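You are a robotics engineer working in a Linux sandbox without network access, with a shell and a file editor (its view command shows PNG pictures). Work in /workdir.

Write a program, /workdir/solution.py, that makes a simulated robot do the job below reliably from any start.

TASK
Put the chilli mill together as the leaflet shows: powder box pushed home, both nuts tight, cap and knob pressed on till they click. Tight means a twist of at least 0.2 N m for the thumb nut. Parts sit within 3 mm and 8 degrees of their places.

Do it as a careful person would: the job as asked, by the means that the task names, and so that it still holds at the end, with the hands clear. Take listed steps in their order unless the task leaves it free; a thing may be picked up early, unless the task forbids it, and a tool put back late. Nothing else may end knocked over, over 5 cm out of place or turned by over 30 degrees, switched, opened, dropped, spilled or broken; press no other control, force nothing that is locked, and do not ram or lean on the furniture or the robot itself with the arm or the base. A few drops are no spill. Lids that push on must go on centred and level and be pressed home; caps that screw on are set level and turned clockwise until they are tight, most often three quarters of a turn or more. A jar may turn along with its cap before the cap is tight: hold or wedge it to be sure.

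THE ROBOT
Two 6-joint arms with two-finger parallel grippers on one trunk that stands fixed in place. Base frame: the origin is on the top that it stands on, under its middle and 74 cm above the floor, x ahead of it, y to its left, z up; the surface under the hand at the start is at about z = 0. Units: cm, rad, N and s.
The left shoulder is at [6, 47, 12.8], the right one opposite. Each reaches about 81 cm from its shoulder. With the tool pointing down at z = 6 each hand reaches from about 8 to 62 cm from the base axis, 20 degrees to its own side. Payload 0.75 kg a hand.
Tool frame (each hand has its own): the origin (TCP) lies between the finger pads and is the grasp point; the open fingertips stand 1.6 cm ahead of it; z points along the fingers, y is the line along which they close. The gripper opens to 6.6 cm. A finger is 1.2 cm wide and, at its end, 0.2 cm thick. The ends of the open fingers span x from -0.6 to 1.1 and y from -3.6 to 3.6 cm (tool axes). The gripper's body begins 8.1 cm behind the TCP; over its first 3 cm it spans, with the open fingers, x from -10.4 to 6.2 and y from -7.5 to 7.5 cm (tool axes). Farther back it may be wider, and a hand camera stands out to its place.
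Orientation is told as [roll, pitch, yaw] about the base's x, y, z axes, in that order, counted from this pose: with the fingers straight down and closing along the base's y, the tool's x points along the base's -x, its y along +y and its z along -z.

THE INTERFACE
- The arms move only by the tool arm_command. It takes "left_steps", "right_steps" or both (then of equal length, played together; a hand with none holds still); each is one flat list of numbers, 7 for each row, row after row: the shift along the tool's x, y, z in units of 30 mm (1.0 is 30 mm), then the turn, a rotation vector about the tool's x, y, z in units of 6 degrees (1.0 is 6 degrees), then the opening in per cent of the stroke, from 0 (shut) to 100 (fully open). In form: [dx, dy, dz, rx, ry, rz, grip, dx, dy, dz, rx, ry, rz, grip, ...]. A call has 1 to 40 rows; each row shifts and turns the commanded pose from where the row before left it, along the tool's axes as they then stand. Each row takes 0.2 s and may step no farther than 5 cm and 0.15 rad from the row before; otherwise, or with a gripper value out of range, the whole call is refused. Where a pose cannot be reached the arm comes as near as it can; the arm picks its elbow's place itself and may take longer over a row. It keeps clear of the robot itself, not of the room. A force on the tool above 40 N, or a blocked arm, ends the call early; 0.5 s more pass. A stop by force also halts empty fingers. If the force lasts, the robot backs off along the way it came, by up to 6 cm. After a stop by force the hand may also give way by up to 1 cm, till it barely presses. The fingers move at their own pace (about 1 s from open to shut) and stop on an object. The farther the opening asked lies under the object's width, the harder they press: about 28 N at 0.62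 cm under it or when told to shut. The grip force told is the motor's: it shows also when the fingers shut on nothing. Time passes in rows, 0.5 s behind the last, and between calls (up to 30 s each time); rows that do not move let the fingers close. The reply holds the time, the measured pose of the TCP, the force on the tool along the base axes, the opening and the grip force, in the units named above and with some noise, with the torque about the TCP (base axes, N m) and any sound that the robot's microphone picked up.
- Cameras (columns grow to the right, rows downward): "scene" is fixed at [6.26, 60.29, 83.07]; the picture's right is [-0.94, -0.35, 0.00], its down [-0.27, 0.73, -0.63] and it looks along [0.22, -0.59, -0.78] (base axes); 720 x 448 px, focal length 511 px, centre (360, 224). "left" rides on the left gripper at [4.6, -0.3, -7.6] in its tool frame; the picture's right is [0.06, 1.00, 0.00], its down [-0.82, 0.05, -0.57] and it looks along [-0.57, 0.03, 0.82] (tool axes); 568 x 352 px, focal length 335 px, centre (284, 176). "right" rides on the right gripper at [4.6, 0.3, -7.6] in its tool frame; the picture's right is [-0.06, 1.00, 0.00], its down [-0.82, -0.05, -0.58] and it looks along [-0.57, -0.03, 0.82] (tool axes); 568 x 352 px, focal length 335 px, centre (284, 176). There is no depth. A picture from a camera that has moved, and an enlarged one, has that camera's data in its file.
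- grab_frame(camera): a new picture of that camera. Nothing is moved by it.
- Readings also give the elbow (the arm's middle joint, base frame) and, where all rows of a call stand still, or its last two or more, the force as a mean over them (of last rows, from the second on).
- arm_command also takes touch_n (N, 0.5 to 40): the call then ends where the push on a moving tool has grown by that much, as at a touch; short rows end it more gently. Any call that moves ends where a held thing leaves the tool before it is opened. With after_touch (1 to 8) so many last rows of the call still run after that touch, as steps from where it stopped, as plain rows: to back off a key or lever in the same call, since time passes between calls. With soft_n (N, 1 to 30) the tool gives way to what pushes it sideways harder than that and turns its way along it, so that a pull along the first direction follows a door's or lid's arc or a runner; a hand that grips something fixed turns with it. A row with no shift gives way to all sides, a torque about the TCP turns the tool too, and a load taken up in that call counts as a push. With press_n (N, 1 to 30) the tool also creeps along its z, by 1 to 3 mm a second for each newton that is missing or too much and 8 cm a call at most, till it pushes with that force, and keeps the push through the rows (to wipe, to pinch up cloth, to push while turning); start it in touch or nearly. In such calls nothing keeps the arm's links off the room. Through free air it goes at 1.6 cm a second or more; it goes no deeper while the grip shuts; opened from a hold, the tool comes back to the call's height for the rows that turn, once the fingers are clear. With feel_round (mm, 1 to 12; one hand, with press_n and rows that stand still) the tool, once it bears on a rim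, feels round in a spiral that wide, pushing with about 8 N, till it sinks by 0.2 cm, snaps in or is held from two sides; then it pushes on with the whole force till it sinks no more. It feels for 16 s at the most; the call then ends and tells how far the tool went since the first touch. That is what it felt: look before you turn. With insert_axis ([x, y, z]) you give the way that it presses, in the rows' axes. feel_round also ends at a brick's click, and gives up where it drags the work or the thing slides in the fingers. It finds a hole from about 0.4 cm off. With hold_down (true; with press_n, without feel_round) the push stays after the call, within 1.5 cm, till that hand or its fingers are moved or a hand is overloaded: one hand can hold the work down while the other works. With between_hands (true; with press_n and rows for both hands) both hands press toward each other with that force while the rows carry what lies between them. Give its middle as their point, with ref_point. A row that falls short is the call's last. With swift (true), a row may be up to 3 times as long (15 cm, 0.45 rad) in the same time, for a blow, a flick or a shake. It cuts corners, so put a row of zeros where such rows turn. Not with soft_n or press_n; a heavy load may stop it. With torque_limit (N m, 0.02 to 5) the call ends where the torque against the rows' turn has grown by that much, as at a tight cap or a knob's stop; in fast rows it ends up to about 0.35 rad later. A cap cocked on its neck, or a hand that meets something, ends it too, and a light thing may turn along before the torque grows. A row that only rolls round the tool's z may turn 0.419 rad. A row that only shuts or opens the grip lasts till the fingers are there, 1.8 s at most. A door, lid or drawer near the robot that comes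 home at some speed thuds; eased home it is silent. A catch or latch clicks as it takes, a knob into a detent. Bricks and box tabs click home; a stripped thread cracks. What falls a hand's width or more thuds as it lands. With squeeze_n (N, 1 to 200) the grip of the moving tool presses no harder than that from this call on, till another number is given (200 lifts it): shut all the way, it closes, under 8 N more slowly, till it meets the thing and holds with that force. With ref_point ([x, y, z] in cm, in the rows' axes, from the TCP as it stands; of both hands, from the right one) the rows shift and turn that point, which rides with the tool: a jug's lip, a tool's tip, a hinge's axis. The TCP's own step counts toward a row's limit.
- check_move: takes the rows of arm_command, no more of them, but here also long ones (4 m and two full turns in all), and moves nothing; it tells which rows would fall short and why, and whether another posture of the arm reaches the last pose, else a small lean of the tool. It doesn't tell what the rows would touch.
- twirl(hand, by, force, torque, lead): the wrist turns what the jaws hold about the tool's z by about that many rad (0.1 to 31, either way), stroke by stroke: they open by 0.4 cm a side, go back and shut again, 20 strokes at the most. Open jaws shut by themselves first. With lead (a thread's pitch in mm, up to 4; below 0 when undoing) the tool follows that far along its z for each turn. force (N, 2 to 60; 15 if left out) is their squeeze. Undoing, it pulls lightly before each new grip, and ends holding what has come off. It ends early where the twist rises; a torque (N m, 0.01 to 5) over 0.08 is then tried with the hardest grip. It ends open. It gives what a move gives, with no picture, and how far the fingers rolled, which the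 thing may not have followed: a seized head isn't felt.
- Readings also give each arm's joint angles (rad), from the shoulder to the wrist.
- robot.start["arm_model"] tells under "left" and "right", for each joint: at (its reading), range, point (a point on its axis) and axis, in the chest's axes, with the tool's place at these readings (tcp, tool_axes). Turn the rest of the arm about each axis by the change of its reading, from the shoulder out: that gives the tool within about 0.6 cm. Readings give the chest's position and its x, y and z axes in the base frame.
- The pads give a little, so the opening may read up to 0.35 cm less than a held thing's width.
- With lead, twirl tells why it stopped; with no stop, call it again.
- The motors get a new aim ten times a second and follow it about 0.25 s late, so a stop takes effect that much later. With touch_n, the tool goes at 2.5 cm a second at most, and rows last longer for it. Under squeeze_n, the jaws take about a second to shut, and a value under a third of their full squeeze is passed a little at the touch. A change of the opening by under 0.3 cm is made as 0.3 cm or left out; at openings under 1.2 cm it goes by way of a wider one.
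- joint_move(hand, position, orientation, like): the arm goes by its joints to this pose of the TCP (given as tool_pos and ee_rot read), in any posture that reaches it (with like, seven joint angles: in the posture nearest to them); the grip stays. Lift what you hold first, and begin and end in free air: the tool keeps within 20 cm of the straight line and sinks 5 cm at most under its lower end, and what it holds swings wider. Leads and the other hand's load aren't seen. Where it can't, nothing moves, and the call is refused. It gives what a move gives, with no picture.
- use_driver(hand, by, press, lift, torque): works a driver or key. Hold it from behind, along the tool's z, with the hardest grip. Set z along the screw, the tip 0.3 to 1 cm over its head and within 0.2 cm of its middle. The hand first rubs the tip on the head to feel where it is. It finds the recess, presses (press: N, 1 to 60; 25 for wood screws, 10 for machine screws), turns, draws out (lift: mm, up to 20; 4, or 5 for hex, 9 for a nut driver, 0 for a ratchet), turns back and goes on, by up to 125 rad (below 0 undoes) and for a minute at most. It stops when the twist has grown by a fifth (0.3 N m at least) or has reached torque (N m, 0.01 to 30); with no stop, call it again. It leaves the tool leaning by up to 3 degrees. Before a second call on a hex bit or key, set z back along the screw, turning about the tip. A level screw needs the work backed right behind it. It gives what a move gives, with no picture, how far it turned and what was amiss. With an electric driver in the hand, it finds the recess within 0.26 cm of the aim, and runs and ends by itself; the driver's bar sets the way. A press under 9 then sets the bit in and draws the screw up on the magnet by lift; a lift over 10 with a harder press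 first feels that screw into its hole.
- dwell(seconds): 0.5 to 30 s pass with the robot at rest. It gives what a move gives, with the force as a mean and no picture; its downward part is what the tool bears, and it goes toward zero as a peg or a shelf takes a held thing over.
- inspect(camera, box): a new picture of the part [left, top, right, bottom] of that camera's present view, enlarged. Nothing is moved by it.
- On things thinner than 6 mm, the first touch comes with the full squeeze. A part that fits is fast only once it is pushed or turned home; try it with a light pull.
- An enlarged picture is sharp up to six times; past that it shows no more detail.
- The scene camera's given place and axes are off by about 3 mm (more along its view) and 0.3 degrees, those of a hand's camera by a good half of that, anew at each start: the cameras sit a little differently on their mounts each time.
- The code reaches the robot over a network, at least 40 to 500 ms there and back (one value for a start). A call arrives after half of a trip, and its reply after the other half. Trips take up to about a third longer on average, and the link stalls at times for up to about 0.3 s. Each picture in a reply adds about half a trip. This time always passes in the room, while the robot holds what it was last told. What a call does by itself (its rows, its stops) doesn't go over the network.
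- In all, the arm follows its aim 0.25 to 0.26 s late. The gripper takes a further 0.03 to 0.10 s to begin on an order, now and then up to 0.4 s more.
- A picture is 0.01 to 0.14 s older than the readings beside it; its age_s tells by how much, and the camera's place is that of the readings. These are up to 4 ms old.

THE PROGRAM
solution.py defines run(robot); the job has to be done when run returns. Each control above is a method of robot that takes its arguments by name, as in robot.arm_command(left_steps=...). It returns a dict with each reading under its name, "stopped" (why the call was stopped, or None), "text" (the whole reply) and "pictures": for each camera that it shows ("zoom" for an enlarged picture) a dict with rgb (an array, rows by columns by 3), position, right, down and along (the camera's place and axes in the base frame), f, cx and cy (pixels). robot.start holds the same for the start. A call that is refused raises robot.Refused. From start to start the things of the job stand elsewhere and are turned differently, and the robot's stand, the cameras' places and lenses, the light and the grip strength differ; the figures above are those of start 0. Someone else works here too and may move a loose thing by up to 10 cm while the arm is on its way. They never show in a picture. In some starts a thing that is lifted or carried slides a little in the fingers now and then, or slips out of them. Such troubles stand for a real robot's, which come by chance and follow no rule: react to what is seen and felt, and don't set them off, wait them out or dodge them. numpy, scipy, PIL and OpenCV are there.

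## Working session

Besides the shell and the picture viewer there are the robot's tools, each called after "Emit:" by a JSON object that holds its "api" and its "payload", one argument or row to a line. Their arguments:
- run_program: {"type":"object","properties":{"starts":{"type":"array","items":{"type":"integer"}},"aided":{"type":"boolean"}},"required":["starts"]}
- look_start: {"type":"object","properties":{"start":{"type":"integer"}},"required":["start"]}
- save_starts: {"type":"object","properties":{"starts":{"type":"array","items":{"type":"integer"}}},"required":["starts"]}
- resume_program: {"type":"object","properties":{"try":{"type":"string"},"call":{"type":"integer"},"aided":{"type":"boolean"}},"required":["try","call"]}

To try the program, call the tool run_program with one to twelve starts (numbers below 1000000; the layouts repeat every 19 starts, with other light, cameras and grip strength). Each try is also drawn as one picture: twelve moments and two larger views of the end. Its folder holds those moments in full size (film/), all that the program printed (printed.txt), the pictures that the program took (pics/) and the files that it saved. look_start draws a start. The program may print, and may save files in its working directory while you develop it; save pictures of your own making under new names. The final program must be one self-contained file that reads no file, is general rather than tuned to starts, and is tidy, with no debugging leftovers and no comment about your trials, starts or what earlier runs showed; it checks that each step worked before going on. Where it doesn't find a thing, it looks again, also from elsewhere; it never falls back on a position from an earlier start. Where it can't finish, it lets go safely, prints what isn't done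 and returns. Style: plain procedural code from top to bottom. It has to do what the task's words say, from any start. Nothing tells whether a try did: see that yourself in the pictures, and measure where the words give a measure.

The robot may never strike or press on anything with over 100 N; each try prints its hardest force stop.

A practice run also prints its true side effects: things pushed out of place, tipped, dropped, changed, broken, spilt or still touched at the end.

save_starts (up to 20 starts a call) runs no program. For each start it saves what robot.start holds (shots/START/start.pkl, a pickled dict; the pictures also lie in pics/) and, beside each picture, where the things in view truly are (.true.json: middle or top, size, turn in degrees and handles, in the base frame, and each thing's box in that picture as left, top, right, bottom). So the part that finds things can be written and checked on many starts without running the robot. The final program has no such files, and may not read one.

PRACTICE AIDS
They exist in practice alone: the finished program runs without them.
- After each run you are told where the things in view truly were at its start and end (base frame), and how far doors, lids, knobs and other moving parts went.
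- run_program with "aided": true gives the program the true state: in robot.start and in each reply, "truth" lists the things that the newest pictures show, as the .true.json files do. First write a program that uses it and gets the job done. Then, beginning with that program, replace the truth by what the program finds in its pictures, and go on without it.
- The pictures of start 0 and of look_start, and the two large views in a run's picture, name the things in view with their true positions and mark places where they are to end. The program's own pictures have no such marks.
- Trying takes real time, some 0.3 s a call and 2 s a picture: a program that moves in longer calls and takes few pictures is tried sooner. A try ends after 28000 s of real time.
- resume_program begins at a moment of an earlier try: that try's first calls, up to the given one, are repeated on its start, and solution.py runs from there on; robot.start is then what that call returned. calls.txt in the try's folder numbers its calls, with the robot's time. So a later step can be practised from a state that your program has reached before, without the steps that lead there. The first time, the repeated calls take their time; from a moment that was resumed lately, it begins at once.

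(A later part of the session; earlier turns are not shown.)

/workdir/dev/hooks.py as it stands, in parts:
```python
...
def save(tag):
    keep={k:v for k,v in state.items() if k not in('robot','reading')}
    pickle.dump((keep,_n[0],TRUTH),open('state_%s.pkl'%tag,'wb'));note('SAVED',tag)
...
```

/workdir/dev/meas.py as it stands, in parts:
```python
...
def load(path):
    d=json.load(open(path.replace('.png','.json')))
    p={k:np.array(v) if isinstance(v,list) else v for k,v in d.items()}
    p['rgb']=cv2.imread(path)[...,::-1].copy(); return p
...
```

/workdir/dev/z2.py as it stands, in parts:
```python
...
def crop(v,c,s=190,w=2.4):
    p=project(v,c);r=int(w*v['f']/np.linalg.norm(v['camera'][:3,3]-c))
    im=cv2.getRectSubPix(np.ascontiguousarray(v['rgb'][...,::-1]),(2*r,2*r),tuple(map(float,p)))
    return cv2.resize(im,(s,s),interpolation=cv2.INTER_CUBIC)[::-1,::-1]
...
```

View /workdir/runs/080_start219/film.png

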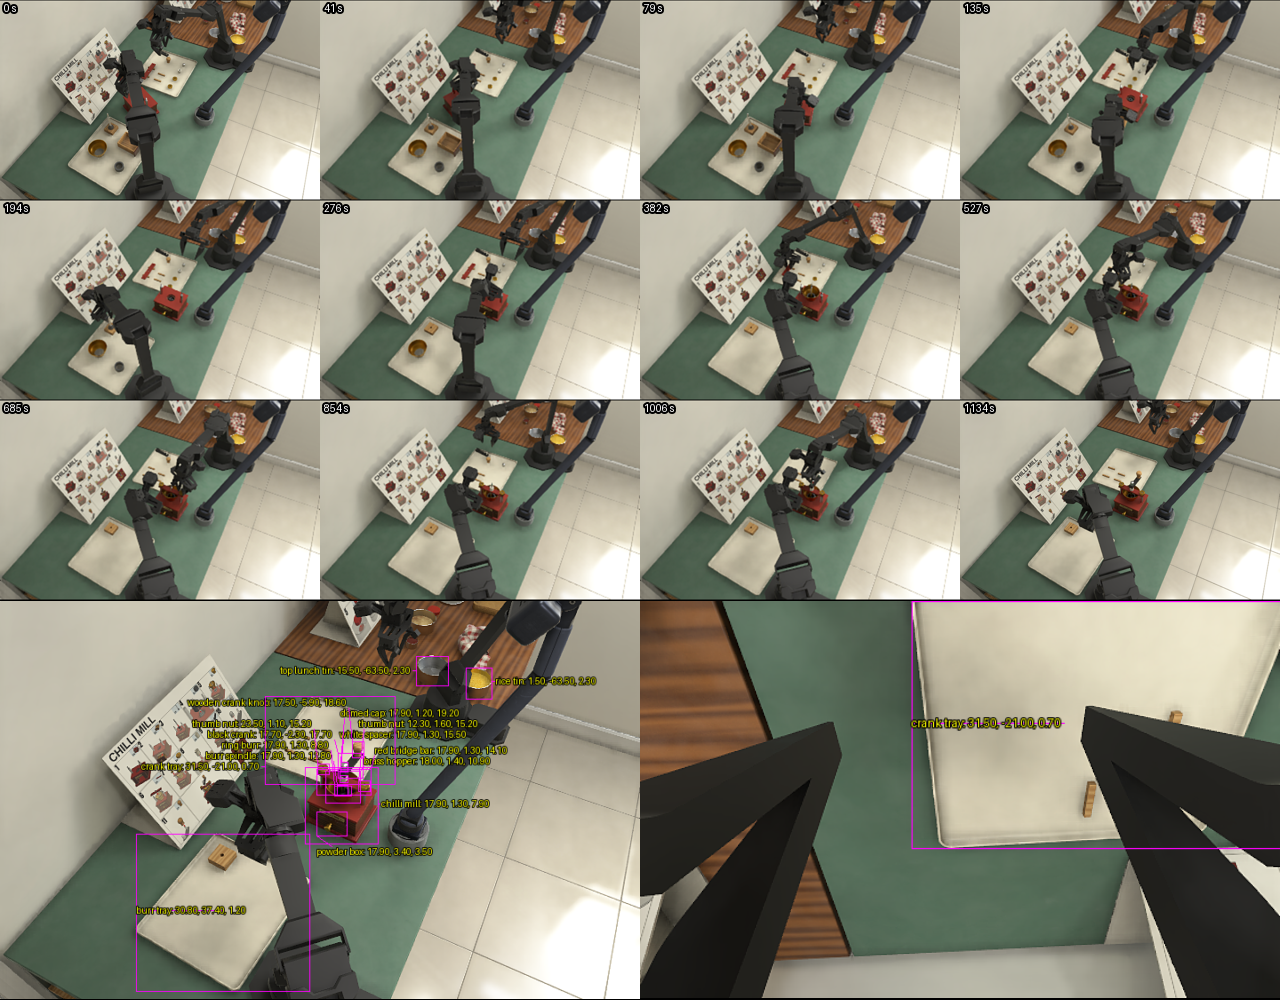

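View /workdir/runs/080_start223/film.png

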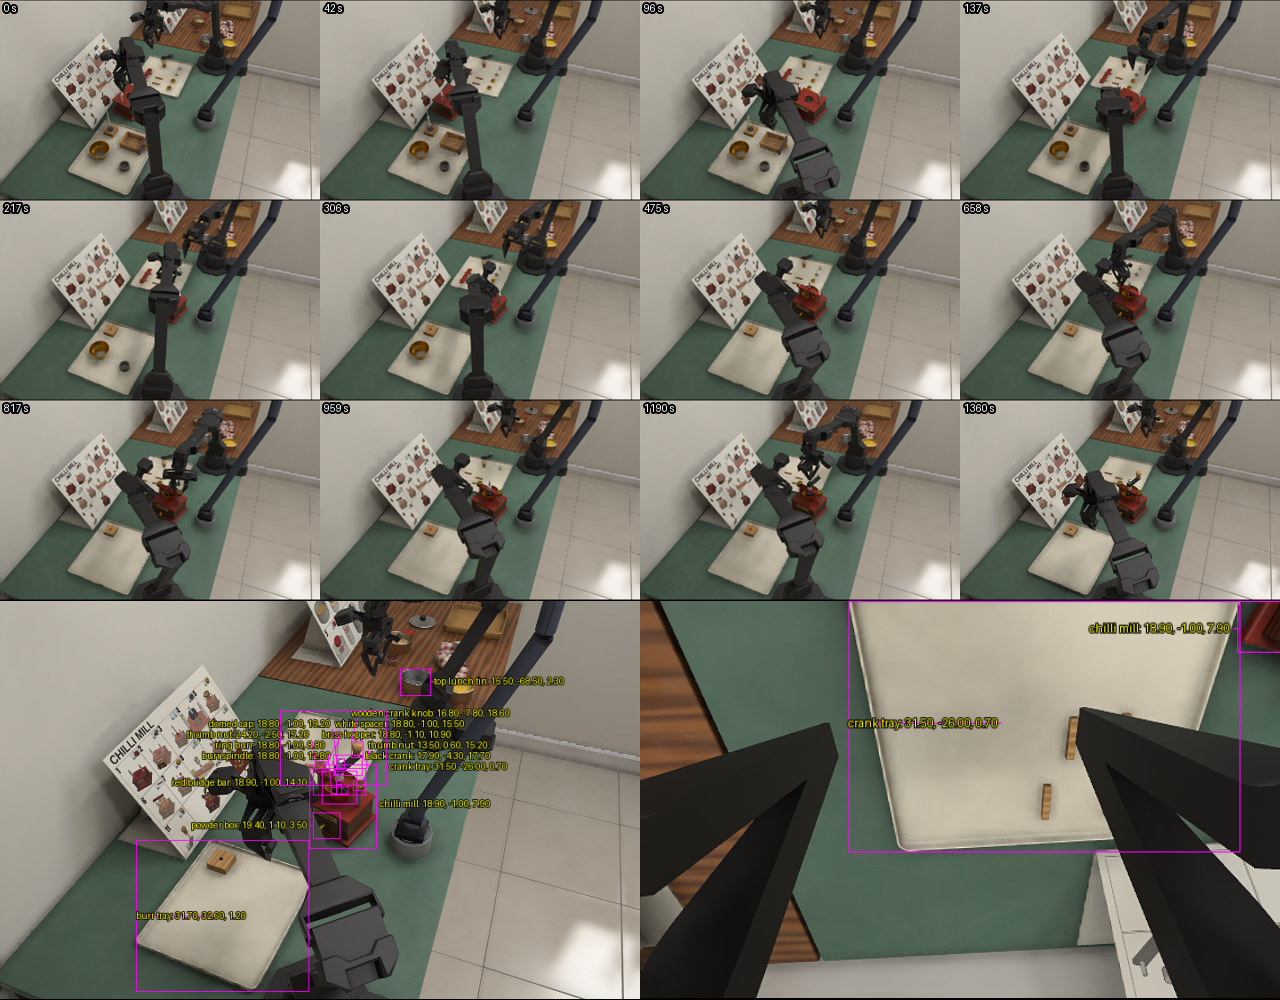

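```bash
cd /workdir; for r in runs/079_start* runs/080_start*; do echo "== $r: $(awk '{print $4}' $r/calls.txt | sort | uniq -c | awk '{printf "%s=%s ", $2,$1}')"; done; echo; awk 'NF>4' runs/079_start*/calls.txt runs/080_start*/calls.txt | head; echo; ls runs/079_start216/pics | grep png | head -70 | tr '\n' ' '; echo; grep -n "^def " solution.py | tr '\n' ' ' | cut -c1-6000
```

```text
== runs/079_start214: arm_command=586 grab_frame=136 inspect=53 
== runs/079_start216: arm_command=603 grab_frame=144 inspect=54 
== runs/079_start217: arm_command=600 grab_frame=155 inspect=54 
== runs/079_start218: arm_command=605 grab_frame=153 inspect=59 
== runs/079_start222: arm_command=625 grab_frame=144 inspect=51 
== runs/080_start219: arm_command=636 grab_frame=150 inspect=55 
== runs/080_start220: arm_command=613 grab_frame=149 inspect=51 
== runs/080_start221: arm_command=606 grab_frame=142 inspect=51 
== runs/080_start223: arm_command=625 grab_frame=146 inspect=57 
== runs/080_start224: arm_command=600 grab_frame=141 inspect=54 


000_left.png 000_right.png 000_scene.png 002_right.png 004_left.png 007_left.png 009_left.png 012_left.png 014_left.png 017_right.png 019_right.png 022_right.png 024_right.png 027_right.png 029_right.png 036_right.png 039_right.png 041_right.png 044_right.png 046_right.png 049_right.png 051_right.png 054_right.png 056_right.png 058_right.png 061_right.png 063_right.png 068_right.png 071_right.png 073_left.png 076_left.png 078_left.png 096_zoom.png 097_left.png 108_zoom.png 109_left.png 127_zoom.png 128_left.png 132_right.png 134_left.png 136_left.png 139_left.png 141_left.png 153_left.png 155_zoom.png 156_left.png 163_zoom.png 164_left.png 171_zoom.png 172_left.png 177_zoom.png 178_left.png 180_left.png 183_left.png 185_left.png 201_left.png 204_zoom.png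 205_left.png 211_zoom.png 212_left.png 228_zoom.png 229_left.png 233_zoom.png 234_left.png 240_zoom.png 241_left.png 250_zoom.png 251_left.png 256_zoom.png 257_left.png 
16:def turn(vector): 20:def turn_of(matrix): 24:def frame(origin=(0, 0, 0), axes=None, yaw=0.0): 31:def inverse(pose): 35:def carry(pose, points): 39:def shifted(pose, shift): 43:def twisted(pose, twist): 48:def twist_between(first, second): 52:def yaw_of(pose): 56:def tilt_of(pose): 60:def upright(pose): 64:def wrap(angle, period=2 * np.pi): 68:def heading(angle): 72:def unit(vector): 76:def cross_matrix(v): 80:def square_up(axes): 85:def lever(arm): 92:def spread(shift, angle): 108:def block(low, high, tint, weight=1.0, foot=True): 113:def lathe(profile, rims, tint, at=(0, 0), weight=1.0, smooth=False): 125:def circle(radius, height, at=(0, 0), weight=1.0): 129:def placed(shape, pose): 230:def sharpness(rgb): 239:def make_view(picture, camera): 252:def project(view, points): 257:def rays(view, pixels): 262:def on_level(view, pixels, height): 267:def sample(image, pixels): 272:def in_sight(view, pixels, margin=3): 279:def first_hit(solids, origin, directions): 312:def edges_of(solid, eye, step): 359:def surface(shape, pose): 363:def visible_edges(view, shape, pose, others=(), gap=6.0, framed=True): 395:def pixel_motion(view, points, origin): 404:def edge_maps(view, blur): 428:def match(view, edges, pixels, blur): 444:def search(views, shape, pose, doubt, others): 473:def snap(view, edges, reach): 492:def fit(views, shape, guess, doubt, others=lambda view: ()): 519:def painted(view, paint): 525:def scan(view, shape, paint, stance, yaws, allowed, count): 555:def paint_share(view, shape, paint, pose): 567:def specks(view, allowed, count): 586:def likeness(view, shape, pose, others=()): 611:def insist(worked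, otherwise): 616:def other(hand): 620:def set_up(robot): 640:def listen(reply): 648:def take_reading(reply): 657:def forward(hand, joints): 669:def solve(hand, goal, joints): 682:def bearing_from(hand, point): 687:def stretch(hand, pose): 691:def posture(hand, goal): 706:def hand_pose(point, yaw, lean=0.0): 711:def facing(pose): 715:def tool(hand): 720:def joints_for(hand, goal, near): 726:def play(hand, path, opening=None, rest=0, allow=1.0, **options): 758:def ease(length, step): 767:def follow(hand, poses, **options): 775:def line(start, goal, step=2.5): 781:def slide(hand, goal, step=2.5, **options): 786:def nudge(hand, poses, point, allow=FINE, give=0.015, **options): 802:def creep(hand, goal, point=(0, 0, 0), way=-UP, gaps=(1.0, 0.6, 0.3, 0.0), within=0.05, give=0.015, beyond=np.inf, 825:def travel(hand, goal, level, opening=None, step=3.6): 854:def set_fingers(hand, opening, **options): 859:def roll(hand, angle, opening, **options): 870:def within_reach(hand, pose): 881:def relax(hand): 886:def draw(hand, shift, step): 895:def let_go(hand, opening, away): 912:def start_calibration(): 918:def joint_offsets(hand): 922:def mill_place(): 927:def set_mill_place(pose, shift, angle): 934:def camera_in_tool(view): 938:def aim_view(view): 949:def seeming_motion(view): 957:def learn(view, found): 972:def look(hand, at=None, zoom=1.0): 984:def hand_view(hand, picture): 1034:def kind_of(name): 1038:def on_bench(points): 1043:def taken_up(points, margin=0.0): 1050:def open_ground(points): 1058:def park(hand): 1062:def make_room(hand): 1067:def lookout(hand, x, y): 1079:def learn_white(view): 1089:def sought_as(kind, pose): 1094:def middle_of(kind, pose): 1099:def rating(view, kind, found, plain=False): 1108:def least_rating(kind, pose, again): 1115:def fit_thing(view, kind, guess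, shift, height, tilt=None): 1123:def lying(kind, roll): 1131:def spot(view, kind, allowed=open_ground, height=0.3, tilt=None, fallen=False, again=False): 1148:def hand_shape(width, tips=((0.9, 0.8, -0.5, 1.5),)): 1156:def built(but=None): 1162:def in_the_way(view, but=None): 1173:def fit_mill(view, guess, slack=0.0): 1182:def sight_mill(view, learning=True): 1205:def view_mill(hand, yaw, stances): 1218:def label_shows(view, mill): 1232:def study_mill(hand): 1250:def study_tray(hand): 1261:def survey(): 1278:def watch(hand, point, yaw, distance, leans=(0.0, 0.2, 0.4, 0.6), allowed=lambda pose: True): 1288:def roomy(pose): 1292:def stances_for(kind, yaw): 1301:def study(hand, kind, place, yaw=0.0): 1324:def without(view, things, margin): 1333:def other_parts(view, name, allowed=open_ground): 1340:def may_have_fallen(hand, kind): 1345:def spot_faint(hand, view, kind, count, least, studied): 1357:def spot_closely(hand, view, kind): 1372:def lookouts(hand): 1379:def search_for(hand, kind, missed): 1401:def room_for_mill(mill): 1409:def work_stretch(mill): 1415:def workplace(): 1423:def legs(mill, goal): 1438:def legs_within_reach(hand, grip, poses): 1449:def take_mill(goal): 1475:def drag_mill(hand, goal): 1494:def place_mill(): 1522:def upright_grips(height, yaws=ALL_ROUND): 1546:def along(pose, distance): 1550:def held_pose(hand): 1554:def tool_for(hand, pose): 1559:def strain(hand, poses, slack=0.0): 1570:def neighbours(hand, name, view, pose): 1582:def crowding(pose, opening, points): 1590:def seat_of(name): 1597:def seats_for(name, grip, facings): 1602:def hovering(hand, pose): 1607:def awkwardness(hand, pose, width, points, failed): 1616:def best_grip(hand, name, pose, points, failed): 1628:def seen_at(view, kind, guess, shift, height, tilt=None): 1634:def holds(hand,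 width): 1638:def grasp(hand, name, pose, grip, width): 1663:def settled(kind, roll): 1668:def roll_of(kind, pose): 1672:def moves_for(kind, pose): 1692:def grips_for(kind, pose): 1699:def bare_places(hand, view, size): 1715:def lay_better(hand, name, view, pose, points, failed): 1747:def take(hand, name): 1774:def watch_mill(hand, point): 1787:def anchor(view): 1796:def both_views(hand): 1803:def measure(views, name, guess, doubt): 1808:def grip_doubt(hand, slip): 1817:def gauge(hand): 1828:def still_held(hand): 1837:def above(hand, seat, height): 1842:def height_over(hand, seat): 1846:def bring(hand, name, seat): 1857:def foot(hand): 1861:def sink(hand, seat, height, step, within, give): 1867:def enter(hand, seat, mouth, wide, swing): 1885:def lower(h
```

```bash
cd /workdir; python3 - <<'E'
from PIL import Image, ImageDraw
import glob
rs=sorted(glob.glob('runs/079_start*'))+sorted(glob.glob('runs/080_start*'))
print(sorted(glob.glob(rs[0]+'/film/*')))
W=Image.new('RGB',(5*340,2*380))
for i,r in enumerate(rs):
    f=sorted(glob.glob(r+'/film/*.png')+glob.glob(r+'/film/*.jpg'))[-1]
    im=Image.open(f).convert('RGB'); w,h=im.size
    c=im.crop((int(w*.40),int(h*.2),int(w*.40)+int(w*.28),int(h*.2)+int(w*.28*380/340))).resize((340,380),Image.LANCZOS)
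    ImageDraw.Draw(c).text((4,4),r[-3:],fill=(255,255,0))
    W.paste(c,((i%5)*340,(i//5)*380))
W.save('/tmp/ends_final.png')
E
```

```text
['runs/079_start214/film/00_0s.png', 'runs/079_start214/film/01_41s.png', 'runs/079_start214/film/02_81s.png', 'runs/079_start214/film/03_119s.png', 'runs/079_start214/film/04_166s.png', 'runs/079_start214/film/05_233s.png', 'runs/079_start214/film/06_361s.png', 'runs/079_start214/film/07_499s.png', 'runs/079_start214/film/08_655s.png', 'runs/079_start214/film/09_774s.png', 'runs/079_start214/film/10_918s.png', 'runs/079_start214/film/11_1048s.png']
```

```bash
cd /workdir; python3 - <<'E'
from PIL import Image, ImageDraw
n=['078_left','097_left','109_left','128_left','132_right','134_left']
W=Image.new('RGB',(3*568,2*352))
for i,k in enumerate(n):
    im=Image.open(f'runs/079_start216/pics/{k}.png').convert('RGB').resize((568,352))
    ImageDraw.Draw(im).text((4,4),k,fill=(255,255,0))
    W.paste(im,((i%3)*568,(i//3)*352))
W.save('/tmp/box216.png')
E
grep -n "^def " solution.py | tail -45 | tr '\n' ' '; echo; sed -n '/^def run/,$p' solution.py
```

```text
1699:def bare_places(hand, view, size): 1715:def lay_better(hand, name, view, pose, points, failed): 1747:def take(hand, name): 1774:def watch_mill(hand, point): 1787:def anchor(view): 1796:def both_views(hand): 1803:def measure(views, name, guess, doubt): 1808:def grip_doubt(hand, slip): 1817:def gauge(hand): 1828:def still_held(hand): 1837:def above(hand, seat, height): 1842:def height_over(hand, seat): 1846:def bring(hand, name, seat): 1857:def foot(hand): 1861:def sink(hand, seat, height, step, within, give): 1867:def enter(hand, seat, mouth, wide, swing): 1885:def lower(hand, seat, height): 1892:def place_of(hand, name, seat): 1902:def seated(hand, name, seat, proud=0.0): 1941:def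 onto_studs(hand, seat): 1955:def go_down(hand, name, seat): 1971:def lift_off(hand, height): 1977:def lies_home(hand, name, seat): 1983:def put_on(hand, name, seat): 1996:def leave(hand, name): 2000:def take_again(hand, held, grip): 2009:def fit_loose(hand, name, proud=0.0): 2025:def box_at(hand, depth, height, aside=0.0, yaw=0.0): 2031:def start_box(hand): 2048:def push_box(hand): 2066:def fit_box(hand, name): 2076:def shift_grip(hand, nut, roll_to): 2087:def tighten(hand): 2095:def screw_down(hand, name, seat): 2118:def fit_nut(hand, name): 2127:def point_crank(hand): 2146:def fit_crank(hand, name): 2151:def set_on_pin(hand, name): 2159:def press(hand, name): 2175:def fit_cap(hand, name): 2182:def squeeze_knob(hand, seat): 2210:def fit_knob(hand, name): 2240:def put_back(hand): 2252:def do_step(name, step, point): 2268:def run(robot): 
def run(robot):
    set_up(robot)
    to_do = list(STEPS)
    try:
        survey()
        while to_do:
            do_step(*to_do[0])
            to_do.pop(0)
        print("The mill is put together.")
    except (Trouble, robot.Refused) as trouble:
        print("Stopped: %s. Not done: %s." % (trouble, ", ".join(step[0] for step in to_do)))
    for hand in HANDS:
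        try:
            put_back(hand)
            make_room(hand)
        except (Trouble, robot.Refused) as trouble:
            print("The %s hand is not clear: %s." % (hand, trouble))
```

View /tmp/ends_final.png

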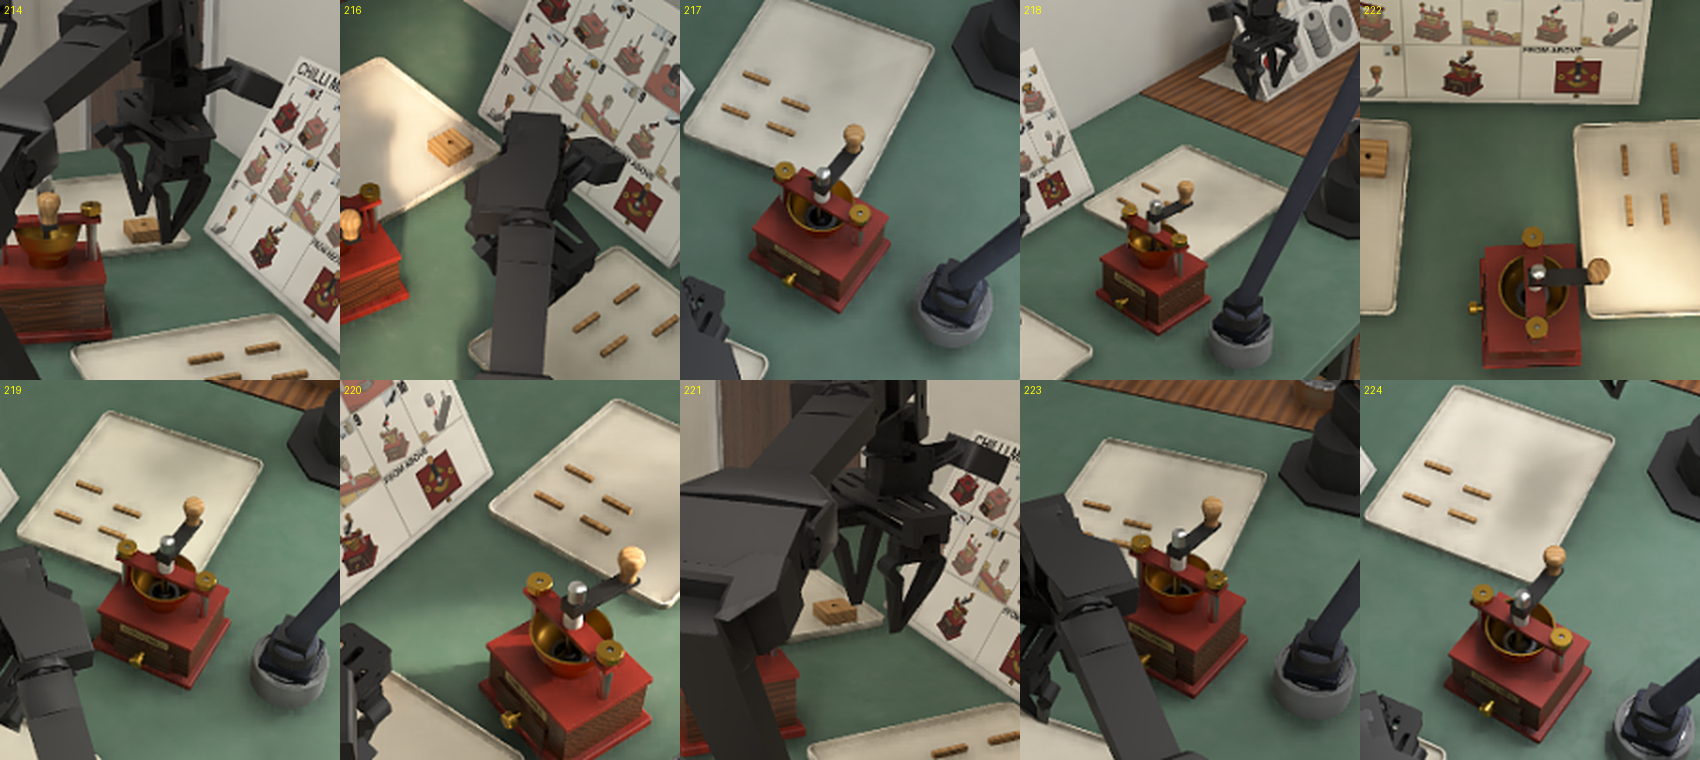

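View /tmp/box216.png

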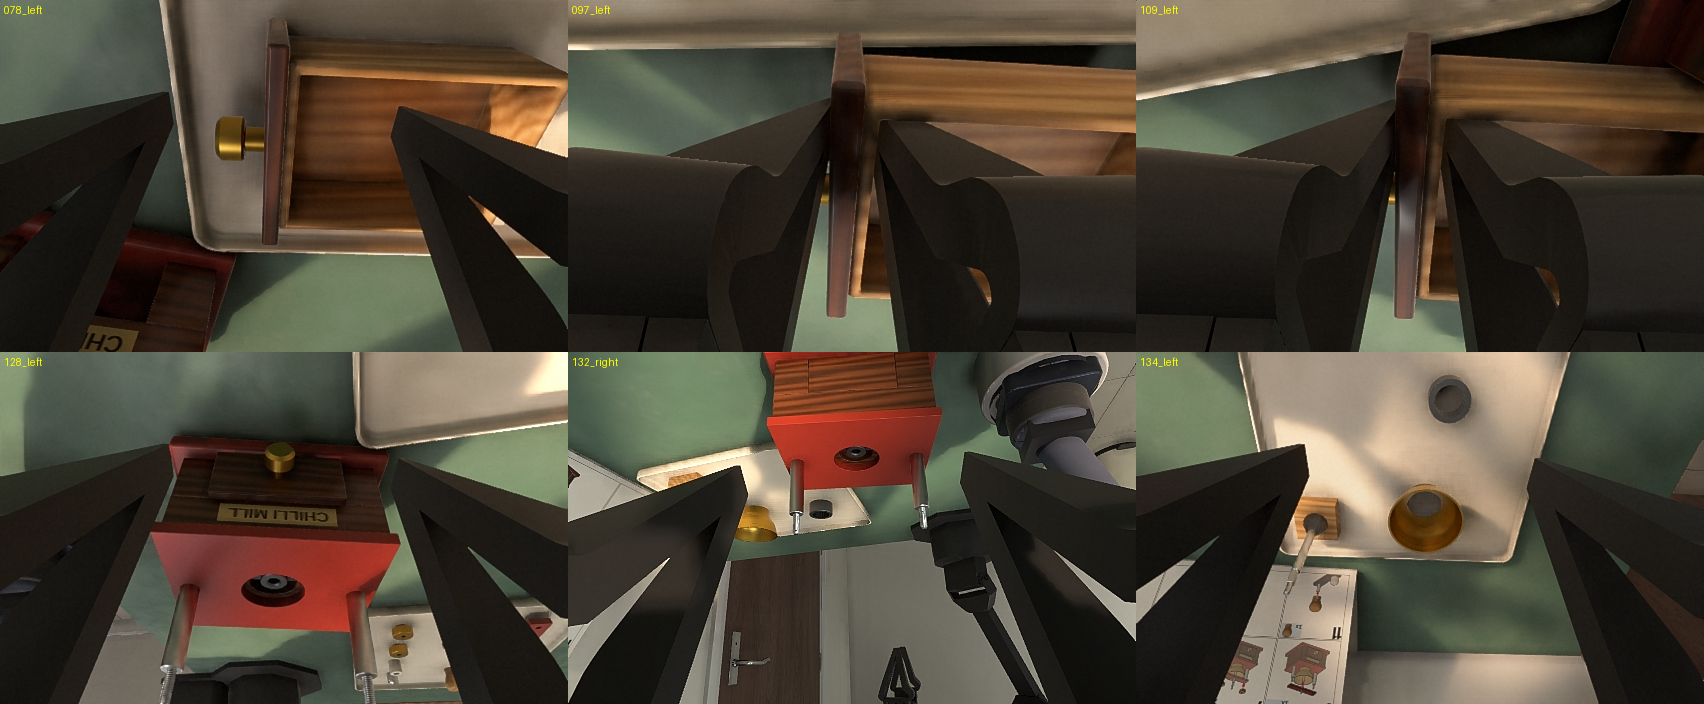

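```bash
cd /workdir; cat runs/080_start219/pics/$(ls runs/080_start219/pics | grep left.json | sed -n 5p) | head -c 600; echo; sed -n '1747,1773p;2009,2024p;2076,2266p' solution.py; grep -n "^STEPS" -A8 solution.py
```

```text
{"position": [21.02, 16.34, 31.61], "right": [0.4613, 0.8871, -0.0127], "down": [0.7465, -0.3804, 0.5458], "along": [0.4794, -0.2613, -0.8378], "f": 335.1, "cx": 284.0, "cy": 176.0, "age_s": 0.022}
def take(hand, name):
    """Find a part, lay it better if need be, and pick it up; tells its seat, turned to suit the grip."""
    kind, failed, missed, laid = kind_of(name), [], [], 0
    for attempt in range(12):
        if failed or attempt > laid + 1:
            state["upset"].add(kind)
        view, pose = search_for(hand, kind, missed)
        points = neighbours(hand, name, view, pose)
        grip, seat, cost = best_grip(hand, name, pose, points, failed)
        if upright(pose):
            badly = kind == "crank" and (cost > 1.5 + 3 * laid or tilt_of(pose) > 0.2)
        else:
            badly = kind != "spindle" or cost > 3 + 3 * laid
        if badly:
            outcome = lay_better(hand, name, view, pose, points, failed)
            laid += bool(outcome)
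        else:
            insist(cost < np.inf, "the %s lies out of reach" % name)
            outcome = grasp(hand, name, pose, grip, PARTS[kind]["width"])
            if outcome:
                return seat
            failed += [pose @ grip] * (outcome is False)
        missed = [] if outcome else missed + [pose]
    raise Trouble("the %s could not be picked up" % name)

# ---------------------------------------------------------------- bringing a held part to its seat

def fit_loose(hand, name, proud=0.0):
    """Lay a part in its place, or up to `proud` over it; tells its seat and where the hand let go."""
    seat = take(hand, name)
    held = dict(state["arms"][hand]["held"])
    bring(hand, name, seat)
    for _ in range(3):
        put_on(hand, name, seat)
        release = leave(hand, name)
        if seated(hand, name, seat, proud):
            return seat, release
        pose = place_of(hand, name, shifted(seat, (proud / 2 + 0.5) * UP))
        take_again(hand, dict(held), release if pose is None else mill_place() @ pose @ inverse(held["pose"]))
        lift_off(hand, seat[2, 3] + WAYS_DOWN[kind_of(name)][0])
    raise Trouble("the %s does not stay in its place" % name)


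def shift_grip(hand, nut, roll_to):
    """Let go of the nut, roll the wrist back above it and set the fingers round it anew, by sight; tells where it is."""
    set_fingers(hand, NUT_GAP)
    draw(hand, nut + 3.7 * UP - tool(hand)[:3, 3], 1.0)
    roll(hand, roll_to - state["arms"][hand]["joints"][5], NUT_GAP)
    seen = seen_at(look(hand), "nut", frame(nut), 0.4, 0.25)
    nut = nut if seen is None else seen[:3, 3]
    creep(hand, hand_pose(nut + 2.05 * UP, facing(tool(hand))), gaps=(0.9, 0.3, 0.0), within=0.12, give=0.025, beyond=0.2)
    return nut


def tighten(hand):
    """Turn the nut on in small steps with the hardest grip; tells the greatest twist that it has taken."""
    twists = []
    while len(twists) < 2 or len(twists) < 12 and twists[-1] < 0.35:
        twists.append(roll(hand, 0.04, 0, squeeze_n=200)[hand + "_moment"][2])
    return np.sort(twists)[-2:].mean()


def screw_down(hand, name, seat):
    """Run the nut down its stud in long strokes of the wrist and tighten it; tells the twist that it has taken."""
    arm, twists, stiff = state["arms"][hand], [], False
    nut, arm["held"] = held_pose(hand)[:3, 3], None
    relax(hand)
    for stroke in range(18):
        nut = shift_grip(hand, nut, 0.0 if stiff else -ROLL_END)
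        twist = tighten(hand) if stiff else 0.0
        if twist > 0.14:
            twists.append(twist)
            if twist > 0.29 or len(twists) == 3:
                break
            roll(hand, 0.4, 0, squeeze_n=200)
            continue
        reply = roll(hand, ROLL_END - arm["joints"][5], 0, squeeze_n=14, torque_limit=0.12)
        stiff = bool(reply["stopped"]) or reply[hand + "_moment"][2] > 0.14 or stroke > 8
        if holds(hand, PARTS["nut"]["width"]):
            state["fitted"][name] = seat
        elif name not in state["fitted"]:
            break
    return max(twists, default=0.0)


def fit_nut(hand, name):
    seat = take(hand, name)
    bring(hand, name, seat)
    put_on(hand, name, seat)
    twist = screw_down(hand, name, seat)
    leave(hand, name)
    insist(twist > TIGHT and seated(hand, name, seat), "the %s is not tight" % name)


def point_crank(hand):
    """Turn the crank by its hub till it points to the mill's back."""
    fitted = state["fitted"]
    for turns_left in range(4, -1, -1):
        found = measure(both_views(hand), "crank", mill_place() @ fitted["crank"], spread(0.08, (0.035, 0.035, 0.12)))
        fitted["crank"] = inverse(mill_place()) @ found["pose"]
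        miss = wrap(yaw_of(SEATS["crank"]) - yaw_of(fitted["crank"]))
        if found["share"] > 0.35 and abs(miss) < (0.035 if turns_left > 2 else 0.07 if turns_left else 0.11):
            return
        if found["share"] > 0.35 and turns_left:
            hub = mill_place() @ hand_pose(SEATS["crank"][:3, 3] + 2.2 * UP, yaw_of(fitted["crank"]) + np.pi)
            travel(hand, within_reach(hand, shifted(hub, 4.5 * UP)), 0, opening=4.0)
            if creep(hand, hub, gaps=(2.8, 1.5, 0.6, 0.0), within=0.1) < 0.4:
                roll(hand, -miss, 0, squeeze_n=14)
                fitted.update({name: frame(yaw=miss) @ fitted[name] for name in ("crank", "knob") if name in fitted})
            let_go(hand, 3.6, 5 * UP)
    raise Trouble("the crank does not point to the mill's back")


def fit_crank(hand, name):
    fit_loose(hand, name)
    point_crank(hand)


def set_on_pin(hand, name):
    """Set a part that has to be pressed home on its pin, and note where the shut fingertips would meet its top."""
    seat, release = fit_loose(hand, name, 0.8)
    top = seat[2, 3] + 0.25 + SHAPES[name][0]["profile"][:, 1].max()
    state["touches"][name] = hand_pose((*release[:2, 3], top + FINGERTIP), facing(release))
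    return seat


def press(hand, name):
    """Set the shut fingertips on a part and press ever harder; tells whether it has clicked."""
    touch, clicks = state["touches"][name], state["clicks"]
    travel(hand, within_reach(hand, shifted(touch, 2.2 * UP)), 0)
    set_fingers(hand, 0)
    creep(hand, touch, (0, 0, FINGERTIP), gaps=(0.9, 0.4, 0.0))
    for _ in range(28):
        if state["clicks"] > clicks or state["reading"]["stopped"]:
            break
        nudge(hand, [frame((*touch[:2, 3], tool(hand)[2, 3] - 0.3), touch[:3, :3])], (0, 0, FINGERTIP), rest=1)
    relax(hand)
    draw(hand, touch[:3, 3] + 2.8 * UP - tool(hand)[:3, 3], 1.0)
    set_fingers(hand, STROKE)
    return state["clicks"] > clicks


def fit_cap(hand, name):
    clicks = state["clicks"]
    seat = set_on_pin(hand, name)
    clicked = state["clicks"] > clicks or any(press(hand, name) for _ in range(3))
    insist(clicked and seated(hand, name, seat), "the cap has not clicked home")


def squeeze_knob(hand, seat):
    """Press the knob home between a finger on its top and one under the crank; tells whether it has clicked.

    Pressed from above alone, the crank would lever the cap off."""
    clicks, knob = state["clicks"], carry(mill_place() @ seat, 0.4 * UP)
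    approach = yaw_of(mill_place()) - np.pi / 2 + 0.6
    grip = hand_pose(1.5 * UP, approach, np.pi / 2) @ frame(yaw=np.pi / 2) @ PAD
    level = along(shifted(grip, knob), -7)
    upright = hand_pose(level[:3, 3] + 8.5 * UP, approach - np.pi / 2)
    way = line(upright, shifted(level, 5 * UP)) + line(shifted(level, 5 * UP), level)
    travel(hand, within_reach(hand, upright), 0, opening=STROKE)
    follow(hand, way)
    for _ in range(3):
        seen = seen_at(look(hand), "knob", frame(knob), 0.7, 0.7, 0.04)
        if seen is not None:
            slide(hand, along(shifted(grip, seen[:3, 3]), -3.5), 1.5)
            seen = seen_at(look(hand), "knob", seen, 0.25, 0.25, 0.04)
        if seen is not None:
            creep(hand, shifted(grip, seen[:3, 3]), way=grip[:3, 2], gaps=(2.4, 1.5, 0.7, 0.0), within=0.08)
            play(hand, [], opening=0, rest=4, squeeze_n=200)
            set_fingers(hand, STROKE)
        draw(hand, ((level[:3, 3] - tool(hand)[:3, 3]) @ grip[:3, 2]) * grip[:3, 2], 1.5)
        if state["clicks"] > clicks:
            break
    follow(hand, way[::-1] + [within_reach(hand, upright)])
    return state["clicks"] > clicks


def fit_knob(hand, name):
    point_crank(hand)
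    clicks, pops = state["clicks"], state["pops"]
    seat = set_on_pin(hand, name)
    clicked = state["clicks"] > clicks or squeeze_knob(hand, seat) or any(press(hand, name) for _ in range(2))
    insist(clicked, "the knob has not clicked home")
    insist(state["pops"] == pops or any(press(hand, "cap") for _ in range(3)), "the cap has come loose")
    travel(hand, within_reach(hand, shifted(state["touches"]["cap"], 5.5 * UP)), 0, opening=STROKE)
    point_crank(hand)
    insist(seated(hand, name, seat_of(name)), "the knob is not in its place")


# ---------------------------------------------------------------- the whole job

# The parts in the leaflet's order, each with its step and the point of the mill that the other hand watches meanwhile.
STEPS = [
    ("box", fit_box, (0, -6, 6)),
    ("spindle", fit_loose, (0, 0, 11)),
    ("ring", fit_loose, (0, 0, 11)),
    ("hopper", fit_loose, (0, 0, 11)),
    ("bar", fit_loose, (0, 0, 15)),
    ("first nut", fit_nut, (0, 0, 15)),
    ("second nut", fit_nut, (0, 0, 15)),
    ("spacer", fit_loose, (0, 0, 15)),
    ("crank", fit_crank, (0, 0, 17)),
    ("cap", fit_cap, (0, 0, 17)),
    ("knob", fit_knob, (0, 0, 17)),
]


def put_back(hand):
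    """Lay what the hand holds back where it was taken from."""
    held = state["arms"][hand]["held"]
    if held and holds(hand, held["width"]):
        if np.linalg.norm(held_pose(hand)[:2, 3] - mill_place()[:2, 3]) < 9:
            lift_off(hand, SEATS[held["name"]][2, 3] + PARTS[kind_of(held["name"])].get("over", 0) + SAG)
        travel(hand, tool_for(hand, shifted(held["from"], 2.5 * UP)), max(tool(hand)[2, 3], 10), step=2.5)
        creep(hand, tool_for(hand, held["from"]), foot(hand), gaps=(1.8, 1.0, 0.4, 0.0), patience=0.7)
    if held:
        leave(hand, held["name"])


def do_step(name, step, point):
    hand = PARTS[kind_of(name)]["hand"]
    for tries_left in (3, 2, 1, 0):
        try:
            if "spindle" not in state["fitted"]:
                place_mill()
            if state["watcher"] != (other(hand), point):
                watch_mill(other(hand), point)
            return step(hand, name)
        except Trouble:
            state["upset"].add(kind_of(name))
            put_back(hand)
            if not tries_left or name in state["fitted"]:
                raise

2225:STEPS = [
2226-    ("box", fit_box, (0, -6, 6)),
2227-    ("spindle", fit_loose, (0, 0, 11)),
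2228-    ("ring", fit_loose, (0, 0, 11)),
2229-    ("hopper", fit_loose, (0, 0, 11)),
2230-    ("bar", fit_loose, (0, 0, 15)),
2231-    ("first nut", fit_nut, (0, 0, 15)),
2232-    ("second nut", fit_nut, (0, 0, 15)),
2233-    ("spacer", fit_loose, (0, 0, 15)),
```

```bash
cd /workdir; cat > /tmp/trips.py <<'E'
import glob, json, os, re, numpy as np
for r in sorted(glob.glob('runs/079_start*'))+sorted(glob.glob('runs/080_start*')):
    t={int(l.split()[0]):float(l.split()[1]) for l in open(r+'/calls.txt')}; t[0]=0
    seq={'left':[], 'right':[]}
    for f in sorted(glob.glob(r+'/pics/*.json'), key=lambda f:int(os.path.basename(f).split('_')[0])):
        n,cam=os.path.basename(f)[:-5].split('_')[:2]
        if cam not in seq: continue
        d=json.load(open(f)); s=1 if cam=='left' else -1
        B=np.array([[.06*s,1,0],[-.82,.05*s,-.57],[-.57,.03*s,.82]]).T
        R=np.array([d['right'],d['down'],d['along']]).T@np.linalg.inv(B)
        p=np.array(d['position'])-R@np.array([4.6,-.3*s,-7.6])
        seq[cam].append((int(n),p))
    print('==',r, 'T=%d'%max(t.values()))
    for h in seq:
        out=[]
        for n,p in seq[h]:
            z='M' if np.hypot(p[0]-18.6,p[1]+0.5)<(13 if h=='left' else 12) and (p[2]>9 or h=='left') else ('T' if p[2]<17 else 'h')
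            if out and out[-1][0]==z: out[-1][2]+=1
            else: out.append([z,n,1])
        print(' ',h,' '.join('%s%d@%d'%(z,c,n) for z,n,c in out))
E
python3 /tmp/trips.py
```

```text
== runs/079_start214 T=1047
  left h2@0 M1@7 h1@10 M1@12 h2@15 T1@30 M7@37 h1@61 T5@65 h2@124 T1@129 M5@145 h1@176 T2@179 M5@196 h1@222 T2@224 M5@242 h2@271
  right h2@0 M3@17 h1@25 M1@59 h2@122 T2@275 M6@293 h1@328 T2@330 M13@344 h1@448 T2@450 M13@463 h1@578 T2@580 M5@593 h1@627 T2@636 M9@649 h1@712 T2@714 M7@729 h1@775 T2@777 M5@790 h1@814 M3@816
== runs/079_start216 T=1001
  left M1@0 h1@4 M3@7 h2@14 T3@76 M1@109 T1@128 h3@134 T1@141 M5@153 h1@180 T2@183 M8@201 h1@260 T2@262 M5@276 h2@310
  right h2@0 M2@17 h3@22 T3@29 M12@41 h2@132 T2@314 M6@328 h1@363 T2@366 M13@379 h1@488 T2@491 M13@508 h1@624 T2@627 M5@640 h1@673 T2@681 M7@699 h1@740 T2@742 M7@756 h1@801 T2@804 M5@817 h1@840 M3@842
== runs/079_start217 T=1028
  left h2@0 M2@7 h2@12 M18@27 h1@83 T3@86 M2@114 h2@157 T1@161 M5@173 h1@200 T2@203 M5@217 h1@245 T2@247 h1@251 T2@253 M5@268 h2@296
  right h2@0 M3@17 h1@25 M3@81 T2@146 M1@152 h2@155 T2@301 M6@316 h1@350 T2@352 M13@366 h1@476 T2@478 M13@491 h1@595 T2@598 M5@611 h2@646 T2@657 h1@678 T2@687 M7@704 h1@745 T2@747 M7@760 h1@805 T2@807 M5@825 h1@849 M3@851
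== runs/079_start218 T=1113
  left h2@0 M1@7 h1@10 M1@12 h2@15 T2@30 M6@41 h1@103 T3@106 M1@133 T1@151 h2@157 T1@161 M5@178 h1@205 T2@207 M5@221 h1@248 T2@250 M5@264 h2@294
  right h2@0 M1@17 h1@20 M1@22 h1@25 M2@60 T3@69 M10@77 h2@155 T2@299 M8@312 h1@361 T2@363 M13@378 h1@478 T2@480 M13@494 h1@598 T2@600 M5@613 h1@647 T2@656 h1@672 T2@681 M7@698 h1@739 T2@748 M7@765 h1@812 T2@814 M5@832 h1@855 M3@857
== runs/079_start222 T=1034
  left h2@0 M2@7 h3@12 T3@29 M10@41 h1@74 T5@77 h3@132 T1@139 M5@155 h1@186 T2@188 h1@193 T2@195 M5@210 h1@239 T2@241 M5@259 h2@292
  right h2@0 M3@17 h1@24 M1@71 h2@130 T2@297 M6@310 h1@348 T2@351 M14@366 h1@504 T2@506 M13@521 h1@638 T2@640 M5@658 h1@692 T2@700 M7@718 h1@757 T2@759 M7@776 h1@815 T2@817 M9@830
== runs/080_start219 T=1134
  left h2@0 M1@7 h3@10 M11@27 T1@60 M6@62 h1@83 T5@86 h1@142 T2@145 M5@162 h1@188 T2@191 h2@205 T2@210 M5@224 h1@251 T2@253 M5@270 h2@300
  right M1@0 h1@2 M3@17 h1@25 M1@81 h2@140 T2@305 M6@323 h1@363 T2@365 M13@383 h1@495 T2@497 M13@515 h1@626 T2@628 M5@641 h1@675 T2@684 h1@709 T2@718 M7@735 h1@775 T2@777 M7@790 h1@840 T2@842 M9@857
== runs/080_start220 T=1247
  left h2@0 M3@7 h2@15 T3@103 M1@135 T1@154 h2@160 T1@164 M5@181 h1@209 T2@211 M5@229 h1@258 T2@260 M5@275 h2@302
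  right h2@0 M1@17 h3@20 M2@28 T1@38 M9@40 T9@70 M2@96 h2@157 T2@307 M6@321 h1@356 T2@359 M13@376 h1@488 T2@490 M13@507 h1@620 T2@622 M5@639 h1@674 T2@683 M7@700 h1@740 T2@742 M7@757 h1@804 T2@806 M5@823 h3@849 M3@855
== runs/080_start221 T=1021
  left h2@0 M2@7 h3@12 T3@30 M7@42 h1@87 T5@90 h2@142 T1@146 M5@159 h1@192 T2@194 M5@208 h1@238 T2@240 M5@254 h2@283
  right h2@0 M3@17 h1@25 M2@64 T2@73 M2@82 h2@140 T2@287 M6@301 h1@338 T2@340 M14@358 h1@488 T2@490 M13@504 h1@622 T2@624 M5@641 h1@675 T2@684 M7@697 h1@737 T2@739 M7@753 h1@800 T2@802 M5@815 h1@839 M3@841
== runs/080_start223 T=1360
  left h2@0 M2@7 h3@12 T4@30 M8@45 h1@72 T3@75 M1@105 T1@124 h2@130 T1@134 M5@148 h1@175 T2@178 M8@192 h1@243 T2@245 M5@259 h2@289
  right h2@0 M3@17 h1@25 M1@69 h2@127 T2@294 M6@308 h1@344 T2@346 M14@359 h1@487 T2@490 M13@507 h1@611 T2@613 M5@627 h2@664 T2@674 h1@696 T2@705 M7@718 h1@760 T2@762 M7@779 h1@830 T2@833 M5@846 h1@871 M3@873
== runs/080_start224 T=1273
  left h2@0 M3@7 h2@15 T3@76 M1@109 T1@127 h1@133 T2@135 M5@155 h1@181 T2@184 M5@203 h1@229 T2@231 M5@249 h2@278
  right h2@0 M1@17 h1@20 M1@22 h2@25 T6@30 M7@52 h2@131 T2@283 M6@301 h1@337 T2@339 M13@353 h1@465 T2@467 M13@481 h1@584 T2@586 M5@600 h1@634 T2@643 h1@667 T2@676 M7@693 h1@733 T2@735 M7@749 h1@798 T2@800 M5@813 h1@838 M3@840
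```

```bash
cd /workdir; python3 - <<'E'
from PIL import Image, ImageDraw
import glob, os
rows=[('080_start219',188,213),('079_start222',186,198),('079_start217',245,256)]
W=Image.new('RGB',(7*284,3*176))
for j,(r,a,b) in enumerate(rows):
    fs=[f for f in sorted(glob.glob(f'runs/{r}/pics/*_left.png')) if a<=int(os.path.basename(f).split('_')[0])<=b]
    for i,f in enumerate(fs[:7]):
        im=Image.open(f).convert('RGB').resize((284,176),Image.LANCZOS)
        ImageDraw.Draw(im).text((4,4),r[-3:]+' '+os.path.basename(f),fill=(255,0,255))
        W.paste(im,(i*284,j*176))
W.save('/tmp/retries.png')
E
sed -n '188,212p' runs/080_start219/calls.txt | tr '\n' ';'; echo; sed -n '1638,1662p' solution.py
```

```text
188 263.8 s arm_command;189 265.6 s arm_command;190 267.4 s arm_command;191 271.7 s arm_command;192 273.6 s arm_command;193 273.7 s grab_frame;194 276.3 s arm_command;195 276.4 s inspect;196 277.0 s grab_frame;197 278.7 s arm_command;198 279.6 s arm_command;199 280.4 s arm_command;200 281.3 s arm_command;201 282.1 s arm_command;202 283.0 s arm_command;203 283.1 s inspect;204 283.7 s grab_frame;205 285.3 s arm_command;206 286.2 s arm_command;207 287.4 s arm_command;208 288.3 s arm_command;209 289.3 s arm_command;210 289.4 s inspect;211 290.0 s grab_frame;212 292.4 s arm_command;
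def grasp(hand, name, pose, grip, width):
    """Close in on a part by sight and shut the fingers on it where it is that wide; tells whether it is in the hand."""
    kind, opening = kind_of(name), width + 1.6
    travel(hand, hovering(hand, pose @ grip), HIGH - 4, opening=STROKE)
    pose = seen_at(look(hand), kind, pose, 0.6, 0.3)
    if pose is None:
        return None
    slide(hand, within_reach(hand, along(pose @ grip, -3.5)))
    pose = seen_at(look(hand), kind, pose, 0.25, 0.25)
    if pose is None:
        return None
    set_fingers(hand, opening)
    short = creep(hand, pose @ grip, way=(pose @ grip)[:3, 2], gaps=(2.2, 1.3, 0.6, 0.25, 0.0), beyond=0.2)
    if short < (0.4 if upright(pose) and kind != "bar" else 0.9):       # by what lies low, the fingertips may meet the tray
        set_fingers(hand, 0, squeeze_n=200)
    if holds(hand, width):
        grip = along(grip, -short) if short > 0.3 else grip
        state["arms"][hand]["held"] = {"name": name, "pose": inverse(grip), "width": width, "from": pose}
        slide(hand, within_reach(hand, shifted(tool(hand), 3.5 * UP)), step=0.9)
        if holds(hand, width):
            return True
    let_go(hand, opening, -5 * tool(hand)[:3, 2])
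    return False
```

View /tmp/retries.png

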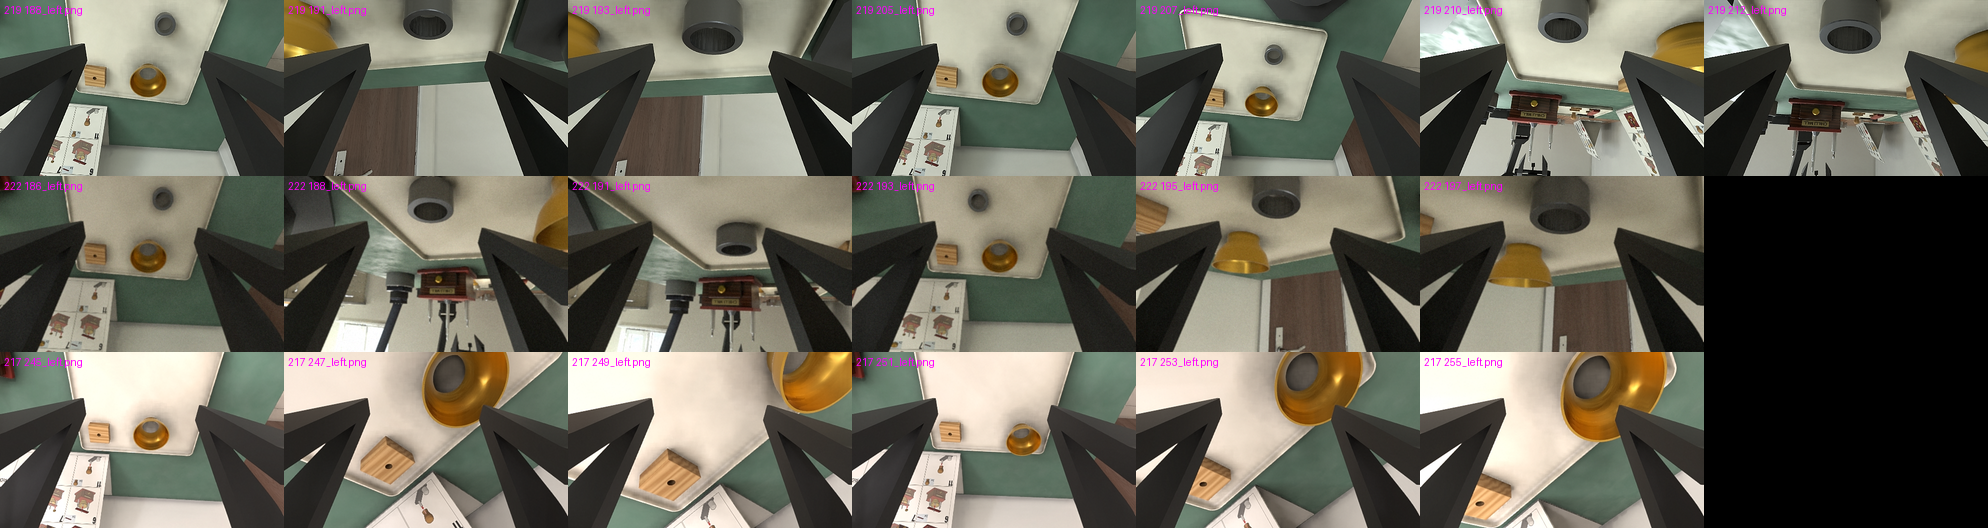

